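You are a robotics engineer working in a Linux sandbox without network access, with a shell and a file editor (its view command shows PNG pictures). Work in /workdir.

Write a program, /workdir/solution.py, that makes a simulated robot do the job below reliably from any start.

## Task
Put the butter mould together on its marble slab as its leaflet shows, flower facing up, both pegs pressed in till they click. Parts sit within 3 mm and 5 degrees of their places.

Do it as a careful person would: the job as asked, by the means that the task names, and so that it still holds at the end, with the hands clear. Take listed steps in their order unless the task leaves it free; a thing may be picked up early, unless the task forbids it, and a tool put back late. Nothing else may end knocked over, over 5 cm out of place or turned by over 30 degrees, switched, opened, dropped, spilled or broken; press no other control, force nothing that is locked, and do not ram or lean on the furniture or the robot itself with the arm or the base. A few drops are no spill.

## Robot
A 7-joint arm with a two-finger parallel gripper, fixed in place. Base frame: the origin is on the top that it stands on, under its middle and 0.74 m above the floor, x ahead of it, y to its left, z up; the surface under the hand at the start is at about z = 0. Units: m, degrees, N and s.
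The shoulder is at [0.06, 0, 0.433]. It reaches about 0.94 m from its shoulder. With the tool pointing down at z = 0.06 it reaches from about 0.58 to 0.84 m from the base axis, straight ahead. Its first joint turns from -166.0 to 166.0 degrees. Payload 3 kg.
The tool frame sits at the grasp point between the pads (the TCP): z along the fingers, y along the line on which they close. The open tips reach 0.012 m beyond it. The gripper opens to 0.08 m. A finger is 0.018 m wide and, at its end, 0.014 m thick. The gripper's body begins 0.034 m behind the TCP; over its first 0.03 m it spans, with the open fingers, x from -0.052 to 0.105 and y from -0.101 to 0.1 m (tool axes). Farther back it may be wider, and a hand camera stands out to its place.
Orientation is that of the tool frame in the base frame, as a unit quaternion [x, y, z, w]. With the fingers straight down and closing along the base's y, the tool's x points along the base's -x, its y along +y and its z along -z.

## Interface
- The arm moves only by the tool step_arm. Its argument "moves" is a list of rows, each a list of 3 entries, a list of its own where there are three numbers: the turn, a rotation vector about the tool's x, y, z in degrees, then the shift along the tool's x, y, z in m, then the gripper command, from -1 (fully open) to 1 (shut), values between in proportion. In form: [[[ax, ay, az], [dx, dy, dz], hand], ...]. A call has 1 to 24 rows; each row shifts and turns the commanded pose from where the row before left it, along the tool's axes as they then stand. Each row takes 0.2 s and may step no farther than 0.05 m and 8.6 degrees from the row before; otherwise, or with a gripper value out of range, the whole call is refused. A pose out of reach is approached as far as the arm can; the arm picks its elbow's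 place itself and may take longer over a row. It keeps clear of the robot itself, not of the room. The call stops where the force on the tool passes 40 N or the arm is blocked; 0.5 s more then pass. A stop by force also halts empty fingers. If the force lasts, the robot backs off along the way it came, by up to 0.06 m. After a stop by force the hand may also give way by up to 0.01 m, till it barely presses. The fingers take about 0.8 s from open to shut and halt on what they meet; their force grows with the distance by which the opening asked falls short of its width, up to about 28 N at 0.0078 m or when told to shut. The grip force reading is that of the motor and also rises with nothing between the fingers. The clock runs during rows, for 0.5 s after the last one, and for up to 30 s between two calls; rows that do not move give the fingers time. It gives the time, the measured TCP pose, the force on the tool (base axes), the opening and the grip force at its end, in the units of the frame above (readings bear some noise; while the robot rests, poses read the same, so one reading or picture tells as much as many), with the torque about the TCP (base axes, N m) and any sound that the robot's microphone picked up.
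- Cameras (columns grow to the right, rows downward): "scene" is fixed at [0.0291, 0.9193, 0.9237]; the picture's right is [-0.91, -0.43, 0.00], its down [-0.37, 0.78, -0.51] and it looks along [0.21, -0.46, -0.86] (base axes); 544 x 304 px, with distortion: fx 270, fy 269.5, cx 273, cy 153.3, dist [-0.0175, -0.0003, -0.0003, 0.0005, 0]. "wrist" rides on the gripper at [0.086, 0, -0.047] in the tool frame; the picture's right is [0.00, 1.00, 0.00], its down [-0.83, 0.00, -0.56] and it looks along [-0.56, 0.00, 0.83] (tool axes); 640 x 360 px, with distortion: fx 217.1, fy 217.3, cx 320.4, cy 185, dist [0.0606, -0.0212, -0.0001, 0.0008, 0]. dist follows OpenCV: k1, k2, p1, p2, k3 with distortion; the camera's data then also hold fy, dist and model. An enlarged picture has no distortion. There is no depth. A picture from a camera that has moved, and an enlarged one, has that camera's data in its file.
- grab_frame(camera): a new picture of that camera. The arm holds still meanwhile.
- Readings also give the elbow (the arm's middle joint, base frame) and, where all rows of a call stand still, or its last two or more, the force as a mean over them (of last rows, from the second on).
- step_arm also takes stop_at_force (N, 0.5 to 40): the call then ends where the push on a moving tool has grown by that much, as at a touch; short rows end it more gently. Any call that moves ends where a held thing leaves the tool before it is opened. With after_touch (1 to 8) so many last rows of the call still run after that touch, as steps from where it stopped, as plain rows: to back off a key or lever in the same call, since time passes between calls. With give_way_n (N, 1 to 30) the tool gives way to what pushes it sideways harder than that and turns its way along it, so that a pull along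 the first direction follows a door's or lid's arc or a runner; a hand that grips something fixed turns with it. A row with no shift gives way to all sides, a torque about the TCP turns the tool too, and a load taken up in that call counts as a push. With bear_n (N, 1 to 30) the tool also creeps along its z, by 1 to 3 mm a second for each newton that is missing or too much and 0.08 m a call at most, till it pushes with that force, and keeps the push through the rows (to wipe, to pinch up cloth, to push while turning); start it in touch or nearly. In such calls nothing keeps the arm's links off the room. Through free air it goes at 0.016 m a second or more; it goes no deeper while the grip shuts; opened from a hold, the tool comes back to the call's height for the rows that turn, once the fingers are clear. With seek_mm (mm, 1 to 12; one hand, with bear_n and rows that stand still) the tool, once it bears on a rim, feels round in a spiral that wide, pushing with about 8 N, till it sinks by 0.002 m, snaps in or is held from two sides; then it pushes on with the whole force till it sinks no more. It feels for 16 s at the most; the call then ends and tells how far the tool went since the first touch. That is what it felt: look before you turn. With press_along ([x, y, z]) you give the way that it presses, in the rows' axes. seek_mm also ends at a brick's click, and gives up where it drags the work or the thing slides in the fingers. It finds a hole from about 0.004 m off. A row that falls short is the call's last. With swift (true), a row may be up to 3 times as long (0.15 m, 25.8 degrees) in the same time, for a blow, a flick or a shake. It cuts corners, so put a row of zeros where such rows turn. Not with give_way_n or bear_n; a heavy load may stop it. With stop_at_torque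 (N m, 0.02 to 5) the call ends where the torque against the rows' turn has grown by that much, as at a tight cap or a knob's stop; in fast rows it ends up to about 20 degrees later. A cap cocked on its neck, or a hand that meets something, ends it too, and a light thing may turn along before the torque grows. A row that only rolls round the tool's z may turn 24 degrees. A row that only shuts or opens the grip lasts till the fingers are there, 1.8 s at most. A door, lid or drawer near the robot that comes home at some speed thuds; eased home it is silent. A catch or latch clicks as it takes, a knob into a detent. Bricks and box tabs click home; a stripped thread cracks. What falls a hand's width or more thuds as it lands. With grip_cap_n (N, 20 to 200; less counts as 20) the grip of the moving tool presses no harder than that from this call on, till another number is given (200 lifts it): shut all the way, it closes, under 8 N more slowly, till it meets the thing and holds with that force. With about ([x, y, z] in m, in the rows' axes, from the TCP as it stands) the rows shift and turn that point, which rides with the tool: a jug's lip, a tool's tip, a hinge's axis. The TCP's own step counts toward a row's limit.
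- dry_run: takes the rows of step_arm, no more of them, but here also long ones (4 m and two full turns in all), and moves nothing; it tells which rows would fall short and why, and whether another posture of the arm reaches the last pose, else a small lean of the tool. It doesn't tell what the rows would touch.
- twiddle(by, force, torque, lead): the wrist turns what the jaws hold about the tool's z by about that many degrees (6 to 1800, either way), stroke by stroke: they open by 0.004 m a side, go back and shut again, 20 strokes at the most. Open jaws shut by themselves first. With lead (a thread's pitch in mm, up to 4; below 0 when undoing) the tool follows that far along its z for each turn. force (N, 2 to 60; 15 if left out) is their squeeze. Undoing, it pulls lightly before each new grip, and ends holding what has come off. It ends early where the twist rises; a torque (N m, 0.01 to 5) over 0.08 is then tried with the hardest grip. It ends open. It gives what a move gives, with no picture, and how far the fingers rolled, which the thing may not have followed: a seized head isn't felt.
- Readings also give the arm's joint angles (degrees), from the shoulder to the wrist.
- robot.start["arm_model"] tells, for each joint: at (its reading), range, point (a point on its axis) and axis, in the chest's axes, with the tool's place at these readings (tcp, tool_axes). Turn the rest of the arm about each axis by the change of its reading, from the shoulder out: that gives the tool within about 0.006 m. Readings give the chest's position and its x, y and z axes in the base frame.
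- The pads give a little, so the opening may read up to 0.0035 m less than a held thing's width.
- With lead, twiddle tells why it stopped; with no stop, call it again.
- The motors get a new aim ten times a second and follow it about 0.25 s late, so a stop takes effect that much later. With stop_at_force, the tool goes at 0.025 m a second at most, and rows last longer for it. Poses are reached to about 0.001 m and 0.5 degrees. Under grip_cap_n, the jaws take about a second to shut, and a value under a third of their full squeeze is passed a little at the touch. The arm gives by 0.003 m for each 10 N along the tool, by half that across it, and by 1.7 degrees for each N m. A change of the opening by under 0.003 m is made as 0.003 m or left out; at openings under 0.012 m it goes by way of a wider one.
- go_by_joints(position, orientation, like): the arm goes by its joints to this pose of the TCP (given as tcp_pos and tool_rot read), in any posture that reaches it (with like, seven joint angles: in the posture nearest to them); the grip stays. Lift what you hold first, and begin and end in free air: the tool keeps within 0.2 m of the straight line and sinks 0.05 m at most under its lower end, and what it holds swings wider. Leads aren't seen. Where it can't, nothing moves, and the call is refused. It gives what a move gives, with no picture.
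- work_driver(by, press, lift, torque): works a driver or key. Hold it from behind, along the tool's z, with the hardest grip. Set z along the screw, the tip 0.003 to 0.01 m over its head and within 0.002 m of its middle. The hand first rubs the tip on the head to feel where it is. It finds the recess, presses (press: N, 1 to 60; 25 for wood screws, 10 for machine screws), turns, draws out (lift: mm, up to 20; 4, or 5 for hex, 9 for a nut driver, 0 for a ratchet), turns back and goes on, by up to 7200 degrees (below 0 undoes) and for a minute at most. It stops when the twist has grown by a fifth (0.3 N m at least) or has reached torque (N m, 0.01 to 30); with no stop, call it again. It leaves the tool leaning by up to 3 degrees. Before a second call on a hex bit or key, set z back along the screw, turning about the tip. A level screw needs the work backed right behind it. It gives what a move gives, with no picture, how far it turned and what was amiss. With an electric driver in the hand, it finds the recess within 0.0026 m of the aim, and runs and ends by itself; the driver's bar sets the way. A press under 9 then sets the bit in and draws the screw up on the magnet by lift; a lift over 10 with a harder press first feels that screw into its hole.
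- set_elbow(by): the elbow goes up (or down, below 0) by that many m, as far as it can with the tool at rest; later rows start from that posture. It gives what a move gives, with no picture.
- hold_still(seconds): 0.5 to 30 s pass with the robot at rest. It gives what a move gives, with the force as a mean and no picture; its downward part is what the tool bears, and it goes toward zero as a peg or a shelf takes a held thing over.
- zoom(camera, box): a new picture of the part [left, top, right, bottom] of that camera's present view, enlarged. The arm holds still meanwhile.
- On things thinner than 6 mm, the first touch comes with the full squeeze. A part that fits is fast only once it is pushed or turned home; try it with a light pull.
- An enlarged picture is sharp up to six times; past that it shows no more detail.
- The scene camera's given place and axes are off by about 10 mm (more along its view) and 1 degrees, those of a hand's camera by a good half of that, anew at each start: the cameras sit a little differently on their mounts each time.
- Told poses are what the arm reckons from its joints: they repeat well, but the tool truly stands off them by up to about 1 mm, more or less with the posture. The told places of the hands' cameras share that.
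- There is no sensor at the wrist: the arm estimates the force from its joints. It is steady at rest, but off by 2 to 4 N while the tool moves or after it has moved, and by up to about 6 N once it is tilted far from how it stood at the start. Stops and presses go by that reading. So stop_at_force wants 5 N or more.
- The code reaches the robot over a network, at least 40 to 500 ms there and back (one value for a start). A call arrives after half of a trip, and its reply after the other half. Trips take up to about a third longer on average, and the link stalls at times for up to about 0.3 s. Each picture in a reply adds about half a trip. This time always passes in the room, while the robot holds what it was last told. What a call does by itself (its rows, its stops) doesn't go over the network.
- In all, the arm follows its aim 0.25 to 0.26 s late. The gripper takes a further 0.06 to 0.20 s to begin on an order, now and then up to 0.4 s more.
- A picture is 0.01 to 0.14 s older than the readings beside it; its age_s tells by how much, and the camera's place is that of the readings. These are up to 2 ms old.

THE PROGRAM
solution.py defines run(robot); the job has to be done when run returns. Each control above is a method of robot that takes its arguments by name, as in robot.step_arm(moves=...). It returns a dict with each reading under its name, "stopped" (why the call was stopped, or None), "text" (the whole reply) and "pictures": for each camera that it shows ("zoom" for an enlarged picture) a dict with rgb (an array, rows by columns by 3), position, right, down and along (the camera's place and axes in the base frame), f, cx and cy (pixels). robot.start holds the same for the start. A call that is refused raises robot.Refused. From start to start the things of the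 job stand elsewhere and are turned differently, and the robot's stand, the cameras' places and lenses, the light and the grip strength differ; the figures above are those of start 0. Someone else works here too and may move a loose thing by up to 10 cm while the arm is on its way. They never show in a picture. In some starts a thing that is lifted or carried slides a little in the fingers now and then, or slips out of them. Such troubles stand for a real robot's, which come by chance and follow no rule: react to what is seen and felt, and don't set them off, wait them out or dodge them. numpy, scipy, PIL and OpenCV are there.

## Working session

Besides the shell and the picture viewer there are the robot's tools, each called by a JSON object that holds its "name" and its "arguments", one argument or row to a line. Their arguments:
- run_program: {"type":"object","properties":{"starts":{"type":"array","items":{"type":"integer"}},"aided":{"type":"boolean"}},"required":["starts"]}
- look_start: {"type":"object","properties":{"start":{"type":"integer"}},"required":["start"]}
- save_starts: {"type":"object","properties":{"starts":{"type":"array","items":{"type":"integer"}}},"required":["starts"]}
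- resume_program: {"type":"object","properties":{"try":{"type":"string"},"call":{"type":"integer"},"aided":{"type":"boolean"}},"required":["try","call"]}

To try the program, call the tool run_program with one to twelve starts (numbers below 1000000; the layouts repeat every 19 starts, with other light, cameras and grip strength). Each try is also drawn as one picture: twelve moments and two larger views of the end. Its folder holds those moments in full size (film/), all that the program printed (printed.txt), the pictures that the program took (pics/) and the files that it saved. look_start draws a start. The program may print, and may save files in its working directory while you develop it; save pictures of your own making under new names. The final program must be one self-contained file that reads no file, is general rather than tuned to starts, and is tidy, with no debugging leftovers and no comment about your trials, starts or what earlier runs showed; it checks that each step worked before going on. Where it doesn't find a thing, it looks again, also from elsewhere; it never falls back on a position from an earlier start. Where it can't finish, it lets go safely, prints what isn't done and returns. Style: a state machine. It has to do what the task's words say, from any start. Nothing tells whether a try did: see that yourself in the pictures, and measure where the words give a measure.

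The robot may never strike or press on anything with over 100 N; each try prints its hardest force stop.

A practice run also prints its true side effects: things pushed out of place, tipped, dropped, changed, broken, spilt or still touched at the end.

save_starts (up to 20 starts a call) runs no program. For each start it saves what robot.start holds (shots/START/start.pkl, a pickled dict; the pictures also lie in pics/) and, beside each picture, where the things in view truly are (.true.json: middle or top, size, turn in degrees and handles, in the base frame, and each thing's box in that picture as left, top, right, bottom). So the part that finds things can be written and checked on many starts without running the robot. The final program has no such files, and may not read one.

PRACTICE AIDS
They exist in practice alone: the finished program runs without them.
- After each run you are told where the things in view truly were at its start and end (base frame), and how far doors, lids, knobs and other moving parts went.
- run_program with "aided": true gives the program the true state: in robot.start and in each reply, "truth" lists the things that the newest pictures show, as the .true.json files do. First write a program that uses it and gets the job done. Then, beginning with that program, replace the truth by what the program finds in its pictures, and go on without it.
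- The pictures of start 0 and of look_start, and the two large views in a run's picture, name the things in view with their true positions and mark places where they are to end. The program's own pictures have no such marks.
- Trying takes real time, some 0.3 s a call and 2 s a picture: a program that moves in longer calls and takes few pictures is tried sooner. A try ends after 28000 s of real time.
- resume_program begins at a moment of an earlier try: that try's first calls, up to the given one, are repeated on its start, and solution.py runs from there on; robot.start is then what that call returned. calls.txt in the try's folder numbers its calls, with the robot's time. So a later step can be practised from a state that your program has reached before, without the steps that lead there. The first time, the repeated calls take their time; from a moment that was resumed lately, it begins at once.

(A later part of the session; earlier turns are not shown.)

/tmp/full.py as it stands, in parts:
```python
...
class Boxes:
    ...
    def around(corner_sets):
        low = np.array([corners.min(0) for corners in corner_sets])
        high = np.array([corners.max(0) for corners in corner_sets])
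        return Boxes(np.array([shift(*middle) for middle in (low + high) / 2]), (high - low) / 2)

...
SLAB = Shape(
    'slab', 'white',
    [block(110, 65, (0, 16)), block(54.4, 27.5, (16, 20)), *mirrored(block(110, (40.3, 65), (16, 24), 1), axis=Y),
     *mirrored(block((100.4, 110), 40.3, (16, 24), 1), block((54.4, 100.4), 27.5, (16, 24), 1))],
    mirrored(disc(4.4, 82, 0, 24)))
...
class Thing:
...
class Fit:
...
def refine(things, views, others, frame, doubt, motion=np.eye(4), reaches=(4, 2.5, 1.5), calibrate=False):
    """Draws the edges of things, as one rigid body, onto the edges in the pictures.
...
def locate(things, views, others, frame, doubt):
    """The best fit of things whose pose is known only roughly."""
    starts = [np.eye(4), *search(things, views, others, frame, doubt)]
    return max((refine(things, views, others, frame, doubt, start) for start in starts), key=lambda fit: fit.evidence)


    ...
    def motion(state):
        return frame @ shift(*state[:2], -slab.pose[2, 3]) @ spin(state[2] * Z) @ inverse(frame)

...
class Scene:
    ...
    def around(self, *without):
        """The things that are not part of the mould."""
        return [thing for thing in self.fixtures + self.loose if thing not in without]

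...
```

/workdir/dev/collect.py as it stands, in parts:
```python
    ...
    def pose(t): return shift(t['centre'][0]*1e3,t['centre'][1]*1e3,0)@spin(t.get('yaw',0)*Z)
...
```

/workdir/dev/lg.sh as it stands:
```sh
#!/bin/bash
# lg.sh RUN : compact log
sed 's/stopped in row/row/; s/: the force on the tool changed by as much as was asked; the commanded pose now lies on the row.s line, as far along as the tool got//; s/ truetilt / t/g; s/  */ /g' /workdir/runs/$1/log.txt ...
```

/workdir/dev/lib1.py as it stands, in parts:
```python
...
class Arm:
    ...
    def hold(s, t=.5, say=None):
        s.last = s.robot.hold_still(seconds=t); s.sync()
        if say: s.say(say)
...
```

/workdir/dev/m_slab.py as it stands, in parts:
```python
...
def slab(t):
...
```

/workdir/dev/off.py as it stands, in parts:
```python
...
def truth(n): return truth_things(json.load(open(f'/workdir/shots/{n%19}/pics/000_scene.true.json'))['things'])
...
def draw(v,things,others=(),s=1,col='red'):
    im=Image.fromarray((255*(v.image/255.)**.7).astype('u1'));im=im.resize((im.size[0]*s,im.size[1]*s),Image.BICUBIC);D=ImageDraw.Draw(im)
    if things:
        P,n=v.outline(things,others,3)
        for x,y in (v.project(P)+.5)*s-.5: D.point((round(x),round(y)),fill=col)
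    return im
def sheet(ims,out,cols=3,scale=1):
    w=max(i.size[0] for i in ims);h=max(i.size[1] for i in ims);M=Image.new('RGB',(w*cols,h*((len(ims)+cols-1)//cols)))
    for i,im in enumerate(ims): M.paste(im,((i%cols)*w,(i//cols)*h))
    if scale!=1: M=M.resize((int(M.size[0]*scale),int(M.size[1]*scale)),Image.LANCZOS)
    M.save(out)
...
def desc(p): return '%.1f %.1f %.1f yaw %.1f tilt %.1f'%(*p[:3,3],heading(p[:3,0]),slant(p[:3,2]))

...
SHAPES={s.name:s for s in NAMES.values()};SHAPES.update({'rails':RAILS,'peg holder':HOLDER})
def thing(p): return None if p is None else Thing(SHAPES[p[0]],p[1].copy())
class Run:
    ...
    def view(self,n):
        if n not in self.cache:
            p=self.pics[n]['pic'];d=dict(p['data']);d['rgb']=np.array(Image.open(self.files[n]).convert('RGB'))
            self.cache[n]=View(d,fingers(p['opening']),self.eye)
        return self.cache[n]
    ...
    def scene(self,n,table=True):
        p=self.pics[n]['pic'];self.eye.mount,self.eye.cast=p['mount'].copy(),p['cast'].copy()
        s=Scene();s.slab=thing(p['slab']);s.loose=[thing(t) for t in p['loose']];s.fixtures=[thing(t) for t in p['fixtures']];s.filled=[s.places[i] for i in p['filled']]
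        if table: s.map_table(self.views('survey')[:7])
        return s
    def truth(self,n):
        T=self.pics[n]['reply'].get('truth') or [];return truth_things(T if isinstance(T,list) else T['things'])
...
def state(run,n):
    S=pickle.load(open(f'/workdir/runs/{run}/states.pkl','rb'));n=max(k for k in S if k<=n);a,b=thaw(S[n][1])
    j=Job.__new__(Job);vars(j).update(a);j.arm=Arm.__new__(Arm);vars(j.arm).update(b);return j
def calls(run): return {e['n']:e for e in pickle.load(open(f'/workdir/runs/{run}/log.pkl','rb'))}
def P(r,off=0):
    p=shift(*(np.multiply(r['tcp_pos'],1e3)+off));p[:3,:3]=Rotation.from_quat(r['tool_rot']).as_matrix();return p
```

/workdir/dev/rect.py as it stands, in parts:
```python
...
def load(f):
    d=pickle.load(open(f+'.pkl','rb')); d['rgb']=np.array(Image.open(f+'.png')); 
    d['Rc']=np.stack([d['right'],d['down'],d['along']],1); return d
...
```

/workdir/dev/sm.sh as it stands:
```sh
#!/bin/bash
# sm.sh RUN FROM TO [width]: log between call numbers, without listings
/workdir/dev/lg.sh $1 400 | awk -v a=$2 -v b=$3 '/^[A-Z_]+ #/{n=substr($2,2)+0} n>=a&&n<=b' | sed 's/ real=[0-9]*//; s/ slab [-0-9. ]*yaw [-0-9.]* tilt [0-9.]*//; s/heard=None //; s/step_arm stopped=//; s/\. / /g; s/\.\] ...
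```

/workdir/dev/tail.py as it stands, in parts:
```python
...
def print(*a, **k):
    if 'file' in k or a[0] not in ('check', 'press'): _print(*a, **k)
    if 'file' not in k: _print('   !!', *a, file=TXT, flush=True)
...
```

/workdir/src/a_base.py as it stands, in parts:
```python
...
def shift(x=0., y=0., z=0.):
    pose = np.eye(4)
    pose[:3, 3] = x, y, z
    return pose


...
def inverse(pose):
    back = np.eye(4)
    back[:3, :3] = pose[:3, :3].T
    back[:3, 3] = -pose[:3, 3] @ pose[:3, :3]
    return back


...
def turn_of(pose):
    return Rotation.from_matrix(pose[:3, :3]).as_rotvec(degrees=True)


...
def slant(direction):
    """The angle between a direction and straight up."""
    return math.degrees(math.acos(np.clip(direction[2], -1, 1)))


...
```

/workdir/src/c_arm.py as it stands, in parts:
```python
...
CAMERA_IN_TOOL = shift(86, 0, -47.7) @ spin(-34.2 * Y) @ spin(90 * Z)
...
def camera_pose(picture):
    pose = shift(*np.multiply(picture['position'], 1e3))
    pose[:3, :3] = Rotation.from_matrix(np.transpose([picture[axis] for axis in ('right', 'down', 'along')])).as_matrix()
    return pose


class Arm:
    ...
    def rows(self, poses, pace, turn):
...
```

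```bash
cd /workdir/dev; cat > x1.py <<'E'
from off import *
for name in sorted(os.listdir('/workdir/data')):
    if not name.startswith('025'): continue
    S=pickle.load(open(f'/workdir/runs/{name}/states.pkl','rb'));C=calls(name);out=[]
    for n,(st,d) in sorted(S.items()):
        if st!='insert': continue
        j=state(name,n);t=j.transfer
        if t.part.shape is not SHAPES[sys.argv[1]] or n+1 not in C: continue
        g=t.goal.pose;a=inverse(g)@j.arm.pose@inverse(t.hold);aim=inverse(g)@j.arm.aim@inverse(t.hold)
        r=C[n+1]['reply'];b=inverse(g)@P(r,j.arm.offset)@inverse(t.hold)
        ok=b[2,3]<2.5
        print(name[9:],n,'OK ' if ok else 'BAD','tilt %2.0f'%slant(-t.hold[:3,2]),'cam%+d'%np.sign(t.hold[0,0]),'q',np.round(r['joint angles']).astype(int)[2:6],'from',a[:3,3].round(1),turn_of(a).round(1),'aim',aim[:2,3].round(1),'to',b[:3,3].round(1),turn_of(b).round(1))
E
python x1.py 'long board' | sed 's/  */ /g; s/\[ /[/g'
```

```text
1 117 OK tilt 20 cam+1 q [-9 160 -65 16] from [0.3 -0.7 25.7] [-0.2 -0.2 -0.2] aim [0.4 0. ] to [-0. -0.2 0.1] [-0.3 -0.3 -0.2]
1 138 BAD tilt 10 cam-1 q [3 160 107 -6] from [0.6 0.3 26.2] [0.1 -0.1 0.1] aim [-0.4 -0. ] to [-0.7 0.2 5.9] [0.2 -0. 0.2]
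1 146 BAD tilt 12 cam-1 q [18 158 105 -15] from [0.9 -0.2 25.9] [-0.1 -0.1 -0.1] aim [-0.3 0.1] to [0.9 -0.3 7.7] [-0.1 -0. -0. ]
1 154 BAD tilt 14 cam-1 q [21 157 105 -18] from [0.6 0.1 25.9] [0.2 -0.3 -0.1] aim [-0.1 -0.3] to [-0.6 0.5 6. ] [0.1 -0.4 0.2]
1 179 BAD tilt 16 cam-1 q [5 148 138 -16] from [0.9 0.3 26.2] [0.2 -0.2 0.2] aim [-0. -0.4] to [-0.4 0.2 5.8] [0.1 -0.1 0.2]
1 187 BAD tilt 19 cam-1 q [8 147 137 -20] from [0.9 -0.2 25.7] [0. -0.1 -0.3] aim [-0.2 0.1] to [0. -0.7 8.4] [0.2 -0.2 -0.1]
1 195 BAD tilt 20 cam-1 q [9 147 134 -21] from [0.7 -0. 26.6] [-0.1 0.1 0.3] aim [-0.7 -0.4] to [0.3 0.5 7.2] [-0.1 0.1 0.3]
1 236 OK tilt 10 cam+1 q [-4 153 142 -5] from [-0.2 0. 25.5] [-0.3 0.1 -0.1] aim [0.2 -0.4] to [-0.4 0.2 0.1] [-0.1 0.6 0.1]
12 83 OK tilt 0 cam+1 q [0 160 -3 -6] from [-0.5 -0.3 26.2] [0. -0. 0.1] aim [0.2 -0.3] to [-0.2 0.2 0.6] [0. 0. -0.]
12 103 BAD tilt 10 cam-1 q [-23 166 -25 -2] from [-0. -0.4 25.8] [-0.3 -0. 0.1] aim [-0.3 -0.5] to [-0.2 -0.6 6.7] [-0.3 -0.1 0.1]
13 80 BAD tilt 0 cam+1 q [-2 165 -4 -10] from [-0. 0.3 26.4] [-0.5 0. 0.1] aim [-0.3 0.3] to [0.6 -0.2 5.4] [0.2 0.1 -0. ]
13 100 OK tilt 20 cam-1 q [-9 161 -76 16] from [-0.6 -0.1 26.4] [-0. 0.1 -0.3] aim [0.3 -0.2] to [-0. -0.1 -0.6] [0. 0. -0.3]
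15 103 OK tilt 10 cam-1 q [10 165 16 1] from [0. -0.8 25.1] [-0.4 0. -0.3] aim [-0.2 -0.4] to [0.2 0.4 -0.4] [0.1 0.1 -0. ]
15 155 OK tilt 10 cam+1 q [5 166 10 2] from [-0.2 0.5 26.1] [0.1 -0.4 0.4] aim [0. -0.2] to [-0.4 -0.4 0.4] [-0.1 0.1 -0.1]
17 102 OK tilt 0 cam-1 q [0 128 -2 15] from [-0.4 0.3 26.1] [0.3 -0.1 -0.1] aim [-0. -0.1] to [0.1 -0.2 0.5] [-0.1 0. -0.1]
17 123 OK tilt 10 cam-1 q [19 124 -38 9] from [-0.3 -0.4 26.3] [0.3 -0.1 0.3] aim [-0.3 -0.2] to [-0.4 -0.4 0.2] [-0. 0.1 -0. ]
18 110 BAD tilt 20 cam-1 q [18 164 48 11] from [-0.7 -0.9 26.2] [-0.4 -0. 0.2] aim [-0.1 -0. ] to [-0.1 0.4 2.6] [0.1 -0.5 -0. ]
18 118 BAD tilt 21 cam-1 q [15 164 45 15] from [0.3 -0.1 26.3] [-0.3 -0. 0.1] aim [-0.1 0.6] to [0.6 -0.8 7. ] [-0.3 -0. 0.2]
18 126 OK tilt 22 cam-1 q [16 163 47 14] from [0. 0.5 26.2] [0. -0.1 -0.3] aim [0. 0.2] to [0.3 0.7 -0.9] [0.1 -0. -0.1]
18 149 BAD tilt 10 cam-1 q [-4 153 -143 -10] from [0.1 -0.5 26.5] [-0.4 0.1 -0.1] aim [-0.5 -0.2] to [-0.6 -1. 17.7] [-0.5 0.1 -0.1]
18 157 BAD tilt 10 cam-1 q [-4 152 -142 -8] from [-0. 0.8 25.4] [0.3 -0. 0.3] aim [-0.5 -0.4] to [-0.1 0.2 4.8] [0.1 -0. 0.3]
18 165 OK tilt 8 cam-1 q [-1 153 -141 -5] from [0.5 0.7 26.3] [-0. -0. -0.3] aim [-0.3 0.2] to [-0.6 0. -0.5] [0.1 -0. -0. ]
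20 119 OK tilt 20 cam+1 q [-14 161 -64 13] from [-0.4 0.2 26.7] [0.1 0.1 -0.1] aim [-0.2 0.3] to [0.4 0.3 -0.1] [0.1 0.1 -0.3]
20 140 OK tilt 10 cam-1 q [-4 155 131 -4] from [-0. -0.6 26. ] [-0.2 -0.1 0.3] aim [0. -0.2] to [0.3 -0.8 0.6] [-0.2 0. 0. ]
20 270 OK tilt 20 cam+1 q [-7 160 -69 16] from [0.3 0.6 26.1] [0.2 -0.2 0.1] aim [0.4 0.8] to [-0.3 0.7 -0.5] [0. 0.2 -0.1]
20 294 BAD tilt 10 cam-1 q [-4 155 134 -4] from [0.4 -0.2 26.2] [-0.1 -0.2 0.2] aim [-0. -0.2] to [-1. -0.1 4.6] [-0.2 -0.3 -0.1]
20 312 BAD tilt 12 cam-1 q [0 154 130 -8] from [0.9 -1. 25.8] [-0. 0.1 0.1] aim [-0.7 0.1] to [-0.5 -0.4 3.8] [0.1 -0.1 0. ]
22 85 OK tilt 0 cam+1 q [0 165 2 -11] from [0.1 -0.9 25.7] [-0.2 0.1 -0.1] aim [-0.4 -0.2] to [-0.1 0.2 -0. ] [0.2 -0.2 -0.1]
22 116 OK tilt 10 cam-1 q [23 154 -141 5] from [-0.4 0.5 25.6] [-0. 0.4 0.2] aim [-0.9 0.4] to [0.4 -0.1 0.5] [0.1 0. 0.1]
26 97 OK tilt 0 cam+1 q [-1 158 -3 -5] from [-0.3 -0.5 25.6] [-0.4 0. 0.1] aim [-0. 0.1] to [0.1 0.7 -0.6] [0. -0. 0.1]
26 116 OK tilt 10 cam-1 q [-19 162 -34 0] from [-0.3 0.2 26.7] [0.2 -0.1 0.2] aim [-0. -0.3] to [0.1 -0.4 0. ] [0.1 0. 0.1]
37 116 OK tilt 20 cam-1 q [13 162 44 13] from [0.2 -0.5 26.4] [-0.1 0. -0.3] aim [0.3 0. ] to [-0.1 0.2 -0.3] [0.1 -0.1 0. ]
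37 137 BAD tilt 10 cam-1 q [-4 153 -140 -8] from [0.1 -0.8 26.1] [-0.1 0. -0.2] aim [-0.1 0.5] to [-1.7 0.3 3.3] [-0.2 -0.3 -0. ]
37 145 BAD tilt 8 cam-1 q [-2 154 -139 -5] from [0.7 0.1 26.1] [0.3 0.2 -0.1] aim [-0.7 0.1] to [-1.9 0.1 3.8] [0.2 0.2 0.1]
37 163 BAD tilt 6 cam-1 q [1 156 -139 -3] from [1.4 -0.1 26. ] [-0.1 -0. 0. ] aim [-1. -0.1] to [0.7 -0.5 6.9] [-0.1 -0.4 0.1]
37 191 BAD tilt 4 cam-1 q [3 155 -146 -1] from [0.1 -0.2 26.1] [0.1 0.1 -0.1] aim [-0.1 -0. ] to [-1.6 0. 4.3] [0.1 0.2 0.1]
37 209 BAD tilt 2 cam-1 q [6 158 -144 2] from [0.9 0. 26.4] [-0. -0.1 -0.1] aim [-0.8 -0.2] to [0.5 -0. 7.9] [-0. -0.1 -0.1]
37 217 BAD tilt 0 cam-1 q [7 158 -145 5] from [0.6 -0.2 26.1] [0.3 -0.1 -0.1] aim [-0.1 -0. ] to [0.3 -0.5 4.2] [0.1 -0.4 0.1]
37 263 OK tilt 10 cam-1 q [17 160 -145 17] from [0.1 -0. 26.4] [0. -0. -0.1] aim [-0.2 0.3] to [-1.4 0.2 2.5] [-0. -0.3 0.2]
5 82 OK tilt 0 cam+1 q [-2 163 -7 -9] from [-0. -0.2 26.2] [0. -0.4 0.1] aim [0.3 -0.1] to [-0.3 -0.3 -0.5] [0.1 -0. 0. ]
5 101 OK tilt 11 cam-1 q [-22 164 -42 -2] from [0.3 -0.2 26. ] [-0. -0.2 0.2] aim [-0.3 -0.1] to [-0. 0.2 0.1] [-0. -0.4 0.1]
9 81 OK tilt 0 cam+1 q [-2 166 -1 -12] from [-0.1 0.2 25.9] [0. -0.1 0. ] aim [0.4 -0. ] to [0.6 0.6 -0.6] [0. -0.1 0. ]
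9 111 OK tilt 10 cam-1 q [25 154 -143 6] from [0.1 0.2 26.4] [-0.1 0.4 0.1] aim [-0.4 0.4] to [-0.3 -0.2 -0.4] [-0.1 0.3 0.2]
```

```bash
cd /workdir/dev; cat > x2.py <<'E'
from off import *
D=[];E=[];G=[];rows=[]
for name in sorted(os.listdir('/workdir/data')):
    if not name.startswith('025'): continue
    C=calls(name);off=state(name,50).arm.offset
    for n,e in C.items():
        if 'pic' in e and e['pic']['state']=='align' and C[n-1]['call']=='step_arm':
            tool=camera_pose(e['pic']['data'])@inverse(CAMERA_IN_TOOL)
            a=P(C[n-1]['reply'],off);d=inverse(tool)@a;D.append([*(a-tool)[:3,3],*turn_of(d)])
            if 'tcp_pos' in e['reply']:
                b=P(e['reply'],off);E.append([*(b-tool)[:3,3],*turn_of(inverse(tool)@b)])
            aim=e['pic']['aim'];q=np.array(C[n-1]['reply']['joint angles']);G.append([*(tool-aim)[:3,3],*turn_of(inverse(aim)@tool)]);rows.append((name[9:],n,q,G[-1],tool))
for A in (D,E,G): print(len(A),np.mean(A,0).round(2) if len(A) else '',np.std(A,0).round(2) if len(A) else '')
G=np.array(G);q5=np.array([abs(r[2][4]) for r in rows])
for m in (q5<60,(q5>=60)&(q5<110),q5>=110): print(m.sum(),np.sqrt((G[m]**2).mean(0)).round(2))
for r in rows:
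    if np.linalg.norm(r[3][:2])>1.1: print(r[0],r[1],r[2].round().astype(int),np.round(r[3],1))
E
python x2.py | sed 's/  */ /g' | head -50
```

```text
192 [ 0.26 -0.09 -0.06 -0. 0.02 -0.01] [0.26 0.31 0.3 0.09 0.09 0.08]
0 
192 [-0.34 0.23 0.07 0.01 -0.03 0.02] [0.52 0.69 0.35 0.17 0.19 0.16]
129 [0.57 0.38 0.36 0.17 0.19 0.15]
4 [0.45 0.37 0.41 0.19 0.2 0.18]
59 [0.72 1.18 0.33 0.16 0.2 0.19]
1 186 [ 55 32 10 148 139 -23 -168] [ 0.1 1.1 -0.1 0. 0. 0.4]
1 191 [ 54 32 12 148 138 -24 -166] [-0.8 1.3 0.7 -0. 0.1 0.2]
1 194 [ 55 33 11 148 137 -24 -165] [-0.7 1.6 0.5 0.2 0.2 -0.2]
1 326 [ -10 14 5 163 -125 1 -64] [-0.9 0.7 -0.4 0. 0.2 0.1]
13 60 [-15 32 -6 152 121 15 -6] [-1. -0.7 -0.1 -0. 0. -0. ]
15 265 [ -38 -1 4 166 -3 16 -104] [-1.1 -0.2 -0.1 -0.1 -0.2 0.1]
17 65 [ 65 44 -1 118 -1 18 -25] [-1.1 -0.2 0.4 -0.1 -0.3 0.1]
17 71 [ 65 44 -1 117 -1 19 -25] [-1.6 -0.1 -0.1 0.2 0.4 -0. ]
17 74 [ 65 45 -1 116 -2 21 -24] [-1.1 -0.3 0.3 0.3 0.3 -0.1]
17 77 [ 64 45 0 115 -1 22 -25] [-1.4 -0.6 0.2 0.4 0.3 -0.1]
17 80 [ 64 45 0 116 -1 21 -25] [-1.3 -0.2 -0.3 0.3 0.4 -0.2]
17 228 [ 55 13 3 144 -2 23 -60] [-1.1 0.2 0.2 -0. -0. 0. ]
18 269 [ 9 9 6 167 -20 37 0] [-1.2 0. -0.3 0.1 -0.2 0.1]
18 291 [ -28 -6 4 169 12 26 -160] [-1.1 0.5 0.2 0.1 -0.3 -0.2]
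20 170 [ 43 2 0 167 26 30 14] [-0.6 -1.4 -0.4 -0.1 -0.4 -0. ]
20 173 [ 43 3 0 167 27 29 14] [-0.7 -1.1 -0.3 0.1 -0.1 0.1]
20 298 [ 56 25 7 156 132 -11 -163] [-0.1 1.6 -0.1 -0.1 0.5 -0.1]
20 301 [ 57 27 6 155 132 -12 -162] [ 0.2 2.1 -0.5 -0. 0.3 -0.2]
20 304 [ 57 27 6 155 132 -12 -162] [ 0.4 2.1 -0.4 0. 0.2 -0.2]
20 307 [ 57 27 6 155 132 -12 -162] [ 0.5 2.1 -0.5 0. 0.2 -0.2]
20 310 [ 57 27 6 155 132 -12 -162] [ 0.5 2.1 -0.5 0. 0.2 -0.2]
37 141 [ -27 25 -10 156 -139 -11 -21] [-1.1 2.5 -0. -0.2 0.4 0.1]
37 144 [ -29 25 -8 156 -139 -9 -22] [-0.6 1.7 0.2 -0.4 0.3 0.1]
37 149 [ -28 24 -9 157 -138 -10 -23] [-1.5 2.7 -0.1 -0.2 -0.1 0.1]
37 152 [ -34 24 -4 158 -138 -6 -24] [-1.6 2.3 -0.1 0. -0.1 0.1]
37 155 [ -34 24 -4 158 -138 -6 -24] [-1.5 2.3 -0.1 -0. -0.2 0.1]
37 158 [ -34 24 -4 158 -138 -6 -24] [-1.5 2.3 -0.2 0. -0.2 0.1]
37 161 [ -34 24 -4 158 -138 -6 -24] [-1.5 2.3 -0.1 0. -0.2 0.1]
37 195 [ -34 22 -2 158 -142 -4 -19] [-1. 1.1 0.4 0.1 0.1 -0.1]
37 198 [ -37 22 1 159 -143 -2 -18] [-1. 1.3 0.3 0. -0.5 -0.1]
37 201 [ -38 22 2 159 -142 -1 -18] [-1.1 1.3 0.2 0. -0.2 0.2]
37 204 [ -37 22 2 159 -142 -1 -18] [-1.3 1.5 0.3 0.1 -0.2 0.3]
37 207 [ -37 22 2 159 -142 -1 -18] [-1.3 1.4 0.3 0.1 -0.2 0.3]
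9 219 [-17 -5 4 171 2 14 67] [-0.8 -1.1 0.8 -0.2 -0.3 0.1]
```

```bash
cd /workdir/dev; for s in 'short board' yoke plunger 'flower print'; do echo == $s; python x1.py "$s" | sed 's/  */ /g; s/\[ /[/g' > /tmp/o.txt; grep -c OK /tmp/o.txt; grep BAD /tmp/o.txt; done; ./sm.sh 025_start20 165 235 150 | grep -v '^ *\(#[0-9]* go_by\|ALIGN\|ends\)' | sed 's/\[err.*//' | tail -32
```

```text
== short board
0
1 258 BAD tilt 20 cam-1 q [8 161 40 16] from [-0.1 -0. 76. ] [0.1 0. -0.1] aim [-0.3 -0.4] to [-1.2 -0.6 3.9] [0.1 0.1 -0.1]
1 279 BAD tilt 31 cam-1 q [2 165 16 27] from [1.1 0.3 76.1] [0.1 -0.7 0.1] aim [1. -0.4] to [-0.6 -0.1 4.2] [-0. -0.2 0.2]
12 123 BAD tilt 0 cam-1 q [0 160 0 -5] from [0.8 -0.4 76.2] [-0.2 -0.1 0.1] aim [-0.3 -0.2] to [0.2 -0.5 3.9] [-0.1 -0.1 0.1]
12 143 BAD tilt 10 cam-1 q [6 164 25 5] from [0.2 -0.3 76.2] [0.2 0. -0.1] aim [-0.5 -0.1] to [-0.1 -0.3 5.8] [0.2 0.1 -0.1]
13 119 BAD tilt 1 cam-1 q [0 165 -2 -9] from [0.6 0.1 76.4] [-0.1 -0.2 0. ] aim [0.1 -0.2] to [-0.9 -0.3 4.1] [-0.1 -0.2 0.1]
13 140 BAD tilt 10 cam-1 q [3 166 4 2] from [0.2 0.3 75.9] [0. -0.2 -0. ] aim [0.5 -0.4] to [-0.1 -0.3 4.9] [0.1 -0.3 0. ]
15 174 BAD tilt 1 cam-1 q [-2 163 -2 -7] from [0.1 0.4 76.4] [-0.3 -0.2 -0.1] aim [0. 0.5] to [-1.2 0.5 4.1] [0.3 -0.1 -0.1]
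15 195 BAD tilt 11 cam+1 q [29 159 -143 8] from [-0.4 0.3 76. ] [-0. 0.2 0. ] aim [0.1 0.2] to [-0.6 -0.1 4.9] [-0.1 0.2 0. ]
17 144 BAD tilt 1 cam-1 q [1 113 -1 24] from [-0.8 0.2 76. ] [0.2 -0.1 0.1] aim [-0.4 0.4] to [-0.7 0.1 3.6] [0.2 -0. 0.1]
17 167 BAD tilt 20 cam+1 q [5 127 25 34] from [-0.2 0. 76.2] [0.2 -0.3 0.2] aim [-0.6 0.1] to [0.7 0.1 4.1] [0.2 -0.3 0.1]
18 186 BAD tilt 20 cam-1 q [-16 161 -47 14] from [0.1 0.2 76.3] [0. -0. -0.3] aim [0.1 -0.1] to [-0.3 -0.2 4.6] [0.1 -0. -0.2]
18 206 BAD tilt 39 cam-1 q [-6 164 -24 34] from [-0.2 0.4 76.3] [-0. -0.2 0.1] aim [-0.2 -0.1] to [0.7 -0.2 4.5] [-0.1 -0.1 0.1]
20 161 BAD tilt 20 cam-1 q [4 161 40 20] from [-0.2 -0.4 76.4] [0.1 -0.3 0.2] aim [-0.2 0.1] to [0.9 0.1 14.3] [0. 0.1 0.1]
20 166 BAD tilt 20 cam-1 q [5 161 40 19] from [-0.3 -0.4 79.7] [-0.1 0.2 0. ] aim [0. -0.1] to [0.5 0.4 14.8] [0. 0.2 -0.1]
20 174 BAD tilt 21 cam-1 q [5 162 39 19] from [-0.5 -0.7 75.5] [-0.1 0. -0.1] aim [0.2 0.4] to [-0.1 -0.6 14.2] [0. 0.1 -0.2]
20 335 BAD tilt 32 cam-1 q [3 164 14 28] from [0.6 -1.1 75.9] [-0. -0.1 -0.1] aim [0.4 -0.6] to [1.3 -0.6 4.5] [0. -0.1 -0.2]
20 358 BAD tilt 10 cam+1 q [-25 153 146 6] from [-0.1 -0.3 76.3] [-0.4 -0.2 0.1] aim [-0.3 -0.1] to [0.6 -0.2 5.5] [0. 0.1 0.1]
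22 136 BAD tilt 0 cam-1 q [-1 165 -2 -8] from [0.5 0.4 75.7] [-0. -0. 0.1] aim [0.4 -0.2] to [-0.1 0. 3.7] [-0. -0.1 0.2]
22 156 BAD tilt 21 cam-1 q [-1 162 15 18] from [-0.3 -0.1 75.9] [0.1 -0. -0.2] aim [0. 0.4] to [0.4 0.8 4.3] [0.1 0.1 0.2]
26 135 BAD tilt 0 cam-1 q [0 157 1 -2] from [0.5 -0.2 76. ] [-0.3 0.1 0. ] aim [0.5 -0.1] to [0.3 -0.3 4. ] [-0.2 0. 0. ]
26 156 BAD tilt 10 cam+1 q [7 162 26 5] from [0.1 -0.2 75.9] [0.2 -0.3 -0.2] aim [-0.4 0. ] to [-0.5 -0.2 5.5] [-0.1 0.1 0.1]
37 285 BAD tilt 20 cam-1 q [-16 161 -49 14] from [0.6 -0. 75.7] [-0. -0.3 -0.1] aim [0.2 -0. ] to [-0.4 -0.2 4.9] [-0.1 -0.4 -0.1]
37 306 BAD tilt 37 cam-1 q [-7 169 -20 45] from [-0.5 0.4 76.1] [-0.2 0.6 -0. ] aim [-0.7 0. ] to [-0.3 -0.1 69.2] [-0.3 0.6 0. ]
37 314 BAD tilt 41 cam-1 q [-7 168 -19 47] from [1.1 0.5 75.5] [0.3 -0.7 -0.1] aim [0.8 0. ] to [1.4 -0.1 69.3] [0.2 -0.7 0. ]
37 325 BAD tilt 44 cam-1 q [-6 161 -21 40] from [-1.5 0.3 75.9] [-0.1 0.5 -0.1] aim [-0.5 0.4] to [-0.4 0.7 4.6] [-0.1 0.5 -0.1]
5 120 BAD tilt 1 cam-1 q [1 162 2 -6] from [0. -1. 76.6] [-0.2 0.1 0.1] aim [0.3 -0.6] to [-0.4 -0.9 4.7] [-0.2 -0. 0.1]
5 147 BAD tilt 22 cam-1 q [4 162 22 18] from [0.7 -0.4 76.5] [-0.1 -0.2 -0.1] aim [0.3 0.1] to [0.6 0.4 3.9] [-0.1 -0.3 -0.1]
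9 131 BAD tilt 1 cam-1 q [-3 166 -5 -11] from [0.6 -0.1 76.4] [0.1 0.3 -0.1] aim [-0.1 0.2] to [-1. -0.7 3.7] [0.1 0.2 -0.1]
9 154 BAD tilt 20 cam-1 q [3 164 13 15] from [0.9 -0.6 76.1] [0. -0.5 0.1] aim [1. -0.] to [0.5 0.2 4.9] [0.1 -0.4 0.2]
== yoke
23
== plunger
7
== flower print
12
17 67 BAD tilt 0 cam-1 q [0 116 -1 17] from [0.1 0.6 15.6] [-0.3 -0.1 -0.2] aim [0.1 -0.4] to [0.6 -0.8 2.8] [0.1 -0.2 -0.1]
22 64 BAD tilt 10 cam-1 q [-16 152 122 22] from [0.4 0.4 16.4] [-0.1 -0.2 -0.1] aim [0.4 -0.1] to [0.8 -0.3 2.5] [-0.1 -0.2 -0.1]
 #167 row 24 f=[-0.8, -0.3, -0.4] tcp=[249.3 193.2 96.3] w=9.9 q=[ 41 19 5 161 40 19 3]
 #168 row 2 f=[-1.0, -0.8, 0.9] tcp=[249.4 193.3 96.3] w=9.9 q=[ 41 19 5 161 40 20 3]
 #171 sup 0.89 0.71 off [ 0 -1.1 79.5] [ 0.1 -0.4 0 ] hold [ 0 -0 57.8] 20.7 
 #174 sup 0.89 0.73 off [-0.5 -0.7 75.5] [-0.1 0 -0.1] hold [-0 0 57.8] 20.7 
INSERT #174 t=410
 #175 row 22 f=[-1.3, -0.4, -0.5] tcp=[248.4 192.1 96.1] w=9.9 q=[ 40 19 5 162 39 19 3]
 #176 row 2 f=[-1.0, 0.1, 1.5] tcp=[248.4 192.2 96.1] w=9.9 q=[ 40 19 5 162 39 19 3]
 !! insert: the short board does not go into its place
INSPECT #177 t=421
 !! check long board [-0.5 0.2 0 ] 0.3 0.67 193 197
 !! check long board [ 0.6 -0.6 0 ] 0.2 0.67 175 177
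 !! check flower print [ 3.3 -0.2 0 ] 1.0 0.81 194 55
 !! inspect: a flower print is not in its place
 plan short board cost 0.3 hold [-0 0 57.8] tilt 15 w 10 drop 0.0 rest 300.0 -390.0 0.0 yaw -13.4 tilt 0.0 q [ 7 -10 9 164 -142 -20 -80] [-54 38 -2 12
PUT_DOWN #191 t=448
 #192 row 12 f=[-1.9, 0.2, 0.4] tcp=[ 299.8 -388.6 57.9] w=9.9 q=[-54 38 -2 128 -24 32 -20]
 plan long board cost 1.9 hold [ 0 0 66] tilt 20 w 12 drop 0.0 rest -20.1 -350.1 0.0 yaw -12.9 tilt 0.0 q [ 46 23 -16 161 -62 13 0] [-109 30 7 146 77 
APPROACH #194 t=455
 long board 286.4 133.0 15.5 yaw -86.7 tilt 0.2 
 width 12.1 q [ 45 23 -15 161 -62 14 0]
PUT_DOWN #208 t=487
 #209 row 12 f=[-0.5, 0.1, -0.8] tcp=[ -21.1 -349.4 66.3] w=12.1 q=[-105 30 4 146 78 19 13]
 plan long board cost 2.5 hold [15 0 66] tilt 10 w 12 drop 0.0 rest -60.1 630.0 0.0 yaw -79.2 tilt 0.0 q [ 64 31 -1 152 138 -7 12] [101 48 -0 111 0 11
APPROACH #211 t=494
 long board 220.2 128.2 16.8 yaw 93.7 tilt 1.3 
 width 12.1 q [ 67 32 -1 153 131 -7 23]
PUT_DOWN #227 t=524
 #228 row 13 f=[-0.8, 0.5, -0.2] tcp=[-57.5 616.8 67.1] w=12.1 q=[100 48 0 111 -2 10 2]
 plan flower print cost 7.0 hold [-40 0 19.5] tilt 11 w 54 drop 0 seat q [ 47 34 -11 157 137 23 -14] [ 47 34 -11 157 137 22 -14]
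APPROACH #230 t=532
 flower print 253.1 135.8 21.7 yaw 93.4 tilt 2.2 
 width 53.2 q [ 45 34 -10 157 136 24 -14]
```

```bash
cd /workdir/dev; ./sm.sh 025_start20 78 122 190 | grep -v '^ *\(#[0-9]* go_by\|ALIGN\)'; ./sm.sh 025_start20 231 255 190| grep -v '^ *\(#[0-9]* go_by\|ALIGN\)'; grep -h 'check flower' ../runs/025*/log.txt | sed 's/  */ /g'
```

```text
 width 53.2 q [ -34 38 11 155 -124 21 37]
 #93 sup 0.80 0.82 off [ 3.2 -0.2 33.4] [ 0.1 -0.3 -0.1] hold [29.9 0.1 17.1] 10.1 [err [-0.3 -0.9 0.3] 0 t0] [err [-0.3 1.2 -0.1] 0 t0]
 #96 sup 0.78 0.85 off [ 1.8 0.2 14.1] [ 0.1 -0.7 -0.2] hold [30 0.2 16.7] 10.6 [err [-0.2 -0.9 -0.1] 0 t0] [err [-0.4 2.7 -0.2] 0 t0]
 #99 sup 0.79 0.84 off [ 0.8 -0.6 13.9] [-0.2 -0.3 -0.2] hold [30 0.2 16.7] 10.6 [err [-0.1 -0.5 -0.4] 0 t0] [err [-0.5 3.2 -0.3] 0 t0]
INSERT #99 t=274
 ends [ 0 -0.1 1.2] q [ 46 34 -8 156 139 21 -14]
 !! check flower print [-0.3 0.6 2.6] 2.2 0.82 182 124
 plan long board cost 1.3 hold [ 0 0 66] tilt 20 w 12 drop 0.0 seat q [ 61 36 -1 127 -15 36 -14] [ 45 23 -14 160 -62 14 0]
APPROACH #103 t=283
 long board 302.3 393.3 7.6 yaw -91.8 tilt 0.2 [err [ 0.2 -1.8 -0.4] 0 t0]
 width 12.1 q [ 60 36 1 127 -16 36 -13]
 #116 sup 0.85 0.63 off [-3.4 -0.5 45.1] [-0.2 -0.5 -0.2] hold [-0.7 -0 65.5] 19.7 [err [ 0.1 -1.6 -0.7] 0 t1] [err [ 0 -1.5 0.2] 0 t0]
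 #119 sup 0.87 0.60 off [-0.4 0.2 26.7] [ 0.1 0.1 -0.1] hold [-0.7 -0.1 65.3] 19.8 [err [-0 -1.2 -0.3] 0 t0] [err [ 0.1 -1.4 -0 ] 0 t0]
INSERT #119 t=308
 #120 row 10 f=[0.1, 0.2, -1.1] tcp=[286.4 134.7 81.1] w=12.1 q=[ 44 23 -14 161 -64 13 1]
 ends [ 0.4 0.3 -0.1] q [ 44 23 -14 161 -64 13 1]
 !! check long board [ 0.1 -0.5 0 ] 0.3 0.68 77 75
 width 53.2 q [ 45 34 -10 157 136 24 -14]
 #245 sup 0.83 0.93 off [-0.5 0.3 35.8] [-0.1 -0.2 0.1] hold [-39.9 -0.1 19.5] 9.9 [err [-0.6 -0.9 -0.2] 0 t0] [err [-0.2 -1.4 0 ] 0 t0]
 #248 sup 0.81 0.91 off [-1 -0.3 16.4] [-0.1 -0.2 0.1] hold [-39.8 -0.2 19.6] 10.0 [err [ 0.3 -0.5 -0.7] 0 t0] [err [ 0 -0.6 -0.1] 0 t0]
INSERT #248 t=555
 #249 row 6 f=[-1.6, 0.0, -0.2] tcp=[254.8 93.5 39.1] w=53.2 q=[ 47 34 -11 157 138 22 -14]
 ends [-0.2 0.2 -0.3] q [ 47 34 -11 157 138 22 -14]
 !! check flower print [-0.3 0.3 -0 ] 0.2 0.81 187 176
 plan long board cost 1.3 hold [ 0 0 66] tilt 20 w 12 drop 0.0 seat q [101 59 -0 80 0 61 0] [ 46 23 -16 161 -62 13 0]
APPROACH #252 t=563
 long board -60.2 630.7 -0.4 yaw -79.6 tilt 0.1 [err [-0.1 -1.3 -0.4] 0 t0]
 !! check flower print [ 0. -0.1 0. ] 0.3 0.89 214 203
 !! check flower print [-0.3 -0.6 -0. ] 0.5 0.77 80 81
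 !! check flower print [-0.2 -0.9 -0. ] 0.3 0.8 102 104
 !! check flower print [ 0.1 -0.6 0.3] 0.3 0.94 242 218
 !! check flower print [-1.8 0.1 0.1] 0.3 0.92 228 223
 !! check flower print [0.2 0.7 0.4] 0.3 0.93 244 246
 !! check flower print [-0.2 0.5 0.1] 0.3 0.87 219 214
 !! check flower print [-0.8 0.3 0.8] 0.3 0.92 238 233
 !! check flower print [-0.3 0.6 2.6] 2.2 0.82 182 124
 !! check flower print [ 3.3 -0.2 0. ] 1.0 0.81 194 55
 !! check flower print [-0.3 0.3 -0. ] 0.2 0.81 187 176
 !! check flower print [-0.3 0. 0. ] 0.6 0.85 205 209
 !! check flower print [ 0.4 0.4 -0. ] 0.1 0.88 214 213
 !! check flower print [-0.2 -0.3 0.3] 0.7 0.82 184 180
 !! check flower print [ 1.7 -0.1 1.7] 0.2 0.67 18 6
 !! check flower print [ 0.4 -1.2 -0. ] 1.5 0.61 15 11
 !! check flower print [-0.4 -0.4 0. ] 0.5 0.83 190 181
 !! check flower print [-0.1 0.7 0.2] 0.5 0.77 162 159
```

```bash
cd /workdir/dev; cat > x3.py <<'E'
from off import *
R=Run('025_start20');ims=[]
for a,b in ((92,93),(98,99)):
    sc=R.scene(b,False);V=[R.view(a),R.view(b)];j=state('025_start20',b+1 if b==99 else b);p=R.pics[b]['pic'];part=thing(p['held'][0])
    T=[t for t in R.truth(b) if t.shape is SLAB][0]
    for st in (sc.slab,Thing(SLAB,sc.slab.pose@shift(-3)),Thing(SLAB,sc.slab.pose@shift(3))):
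        f=refine([st],V,[part,*sc.around()],shift(*st.centre),np.array([2,2,1.5,.2,.2,1]));print(desc(st.pose),'->',desc(f.motion@st.pose),'%.2f %.0f'%(f.support,f.evidence),f.doubt.round(2))
    f=locate([sc.slab],V,[part,*sc.around()],shift(*st.centre),np.array([2,2,1.5,.2,.2,1]));s=Thing(SLAB,f.motion@sc.slab.pose)
    ims+=[draw(V[1],[s,part],[],1).resize((640,360))]
print(R.eye.mount[:3,3],turn_of(R.eye.mount))
sheet(ims,'/tmp/a.png',2)
E
python x3.py; grep -A3 -m1 CALIBRATE ../runs/025_start20/log.txt; grep mount ../runs/025*/log.txt | cut -c1-90; grep -h '^ *slab' ../runs/025*/log.txt | awk 'NR%2==0'
```

```text
253.0 131.7 0.0 yaw 93.3 tilt 0.1 -> 252.9 131.7 -0.1 yaw 93.3 tilt 0.1 0.86 248 [0.14 2.   0.07 0.08 0.14 0.06]
253.1 128.7 0.0 yaw 93.3 tilt 0.1 -> 253.1 128.7 -0.1 yaw 93.3 tilt 0.1 0.88 252 [0.14 2.   0.07 0.08 0.14 0.06]
252.8 134.7 0.0 yaw 93.3 tilt 0.1 -> 252.8 134.0 -0.1 yaw 93.3 tilt 0.1 0.81 256 [0.08 0.06 0.07 0.08 0.14 0.06]
252.6 135.6 -0.2 yaw 93.3 tilt 0.2 -> 252.6 135.3 -0.3 yaw 93.3 tilt 0.2 0.83 367 [0.07 0.71 0.04 0.05 0.08 0.04]
252.8 132.6 -0.2 yaw 93.3 tilt 0.2 -> 252.7 132.7 -0.3 yaw 93.3 tilt 0.2 0.84 365 [0.08 1.01 0.04 0.05 0.08 0.04]
252.4 138.6 -0.2 yaw 93.3 tilt 0.2 -> 252.4 138.5 -0.3 yaw 93.3 tilt 0.2 0.68 274 [0.05 0.14 0.04 0.05 0.08 0.04]
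[ 4.66 -7.14  7.73] [-0.44  0.49 -0.06]
CALIBRATE #15 t=22 real=121
      slab 253.0 131.7 0.0 yaw 93.3 tilt 0.1 [err [-0.  -1.3  0. ] 0 truetilt 0]
      leaflet 485.6 119.8 3.0 yaw -89.2 tilt 0.0 [err [-0.3 -1.2  2. ] -0 truetilt 0]
      tray 242.0 394.5 -0.2 yaw 88.1 tilt 0.1 [err [-0.  -1.5 -5.2] 0 truetilt 0]
../runs/025_start1/log.txt:   mount [ 1.9 -3.4 -6.5] [-0.13, 0.1, 0.34] cast [0.0099999997
../runs/025_start12/log.txt:   mount [ 2.2 -4.5  4.9] [-0.38, -0.02, 0.36] cast [-0.0, 0.0
../runs/025_start13/log.txt:   mount [ 0.2 -1.  -2.1] [-0.54, 0.69, -0.14] cast [-0.019999
../runs/025_start15/log.txt:   mount [-9.5 -0.2  3.7] [-0.23, 0.33, 0.21] cast [0.03999999
../runs/025_start17/log.txt:   mount [-3.9 -0.2 13.5] [-0.25, 0.21, -0.39] cast [0.0, 0.0,
../runs/025_start18/log.txt:   mount [-2.7  1.9 -2.2] [0.11, -0.02, 0.5] cast [0.019999999
../runs/025_start20/log.txt:   mount [ 4.7 -7.1  7.7] [-0.44, 0.49, -0.06] cast [-0.019999
../runs/025_start22/log.txt:   mount [ 1.5  1.1 -6.9] [-0.77, 0.22, 0.21] cast [0.00999999
../runs/025_start26/log.txt:   mount [-2.1  0.2 -2. ] [-0.33, -0.16, 0.07] cast [0.0099999
../runs/025_start37/log.txt:   mount [ 1.1  0.  -3.9] [-0.44, 0.04, 0.09] cast [-0.0099999
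../runs/025_start5/log.txt:   mount [ 0.8 -2.5 -4.8] [-0.47, -0.39, 0.16] cast [0.03999999
../runs/025_start9/log.txt:   mount [-2.3 -1.4 -1.1] [-0.26, -0.54, -0.04] cast [-0.029999
      slab 253.5 132.6 0.1 yaw 93.3 tilt 0.1 [err [ 0.5 -0.5  0.1] 0 truetilt 0]
      slab 311.4 178.4 0.1 yaw 94.5 tilt 0.1 [err [ 0.5 -0.6  0.1] -0 truetilt 0]
      slab 314.6 -124.5 -0.1 yaw 43.2 tilt 0.1 [err [ 0.6 -0.5 -0.1] 0 truetilt 0]
      slab 291.0 -130.8 0.1 yaw 133.1 tilt 0.2 [err [-1.9  0.3  0.1] 0 truetilt 0]
      slab 310.4 481.4 -0.0 yaw 90.0 tilt 0.1 [err [ 0.3  1.4 -0. ] 0 truetilt 0]
      slab 280.9 -48.0 -0.1 yaw 124.3 tilt 0.1 [err [ 1.9  0.  -0.1] 0 truetilt 0]
      slab 253.0 131.7 0.0 yaw 93.3 tilt 0.1 [err [-0.  -1.3  0. ] 0 truetilt 0]
      slab 325.5 -79.7 0.0 yaw 51.7 tilt 0.1 [err [ 0.5 -1.7  0. ] -0 truetilt 0]
      slab 328.2 183.8 -0.0 yaw 90.3 tilt 0.1 [err [-0.8 -1.2 -0. ] 0 truetilt 0]
      slab 275.0 -48.9 -1.8 yaw 124.7 tilt 0.1 [err [-4.  -0.9 -1.8] 1 truetilt 0]
      slab 287.7 174.7 -3.3 yaw 92.7 tilt 0.1 [err [-4.3 -0.3 -3.3] -0 truetilt 0]
      slab 302.8 -116.2 -1.3 yaw 37.5 tilt 0.1 [err [-0.2  6.8 -1.3] -0 truetilt 0]
```

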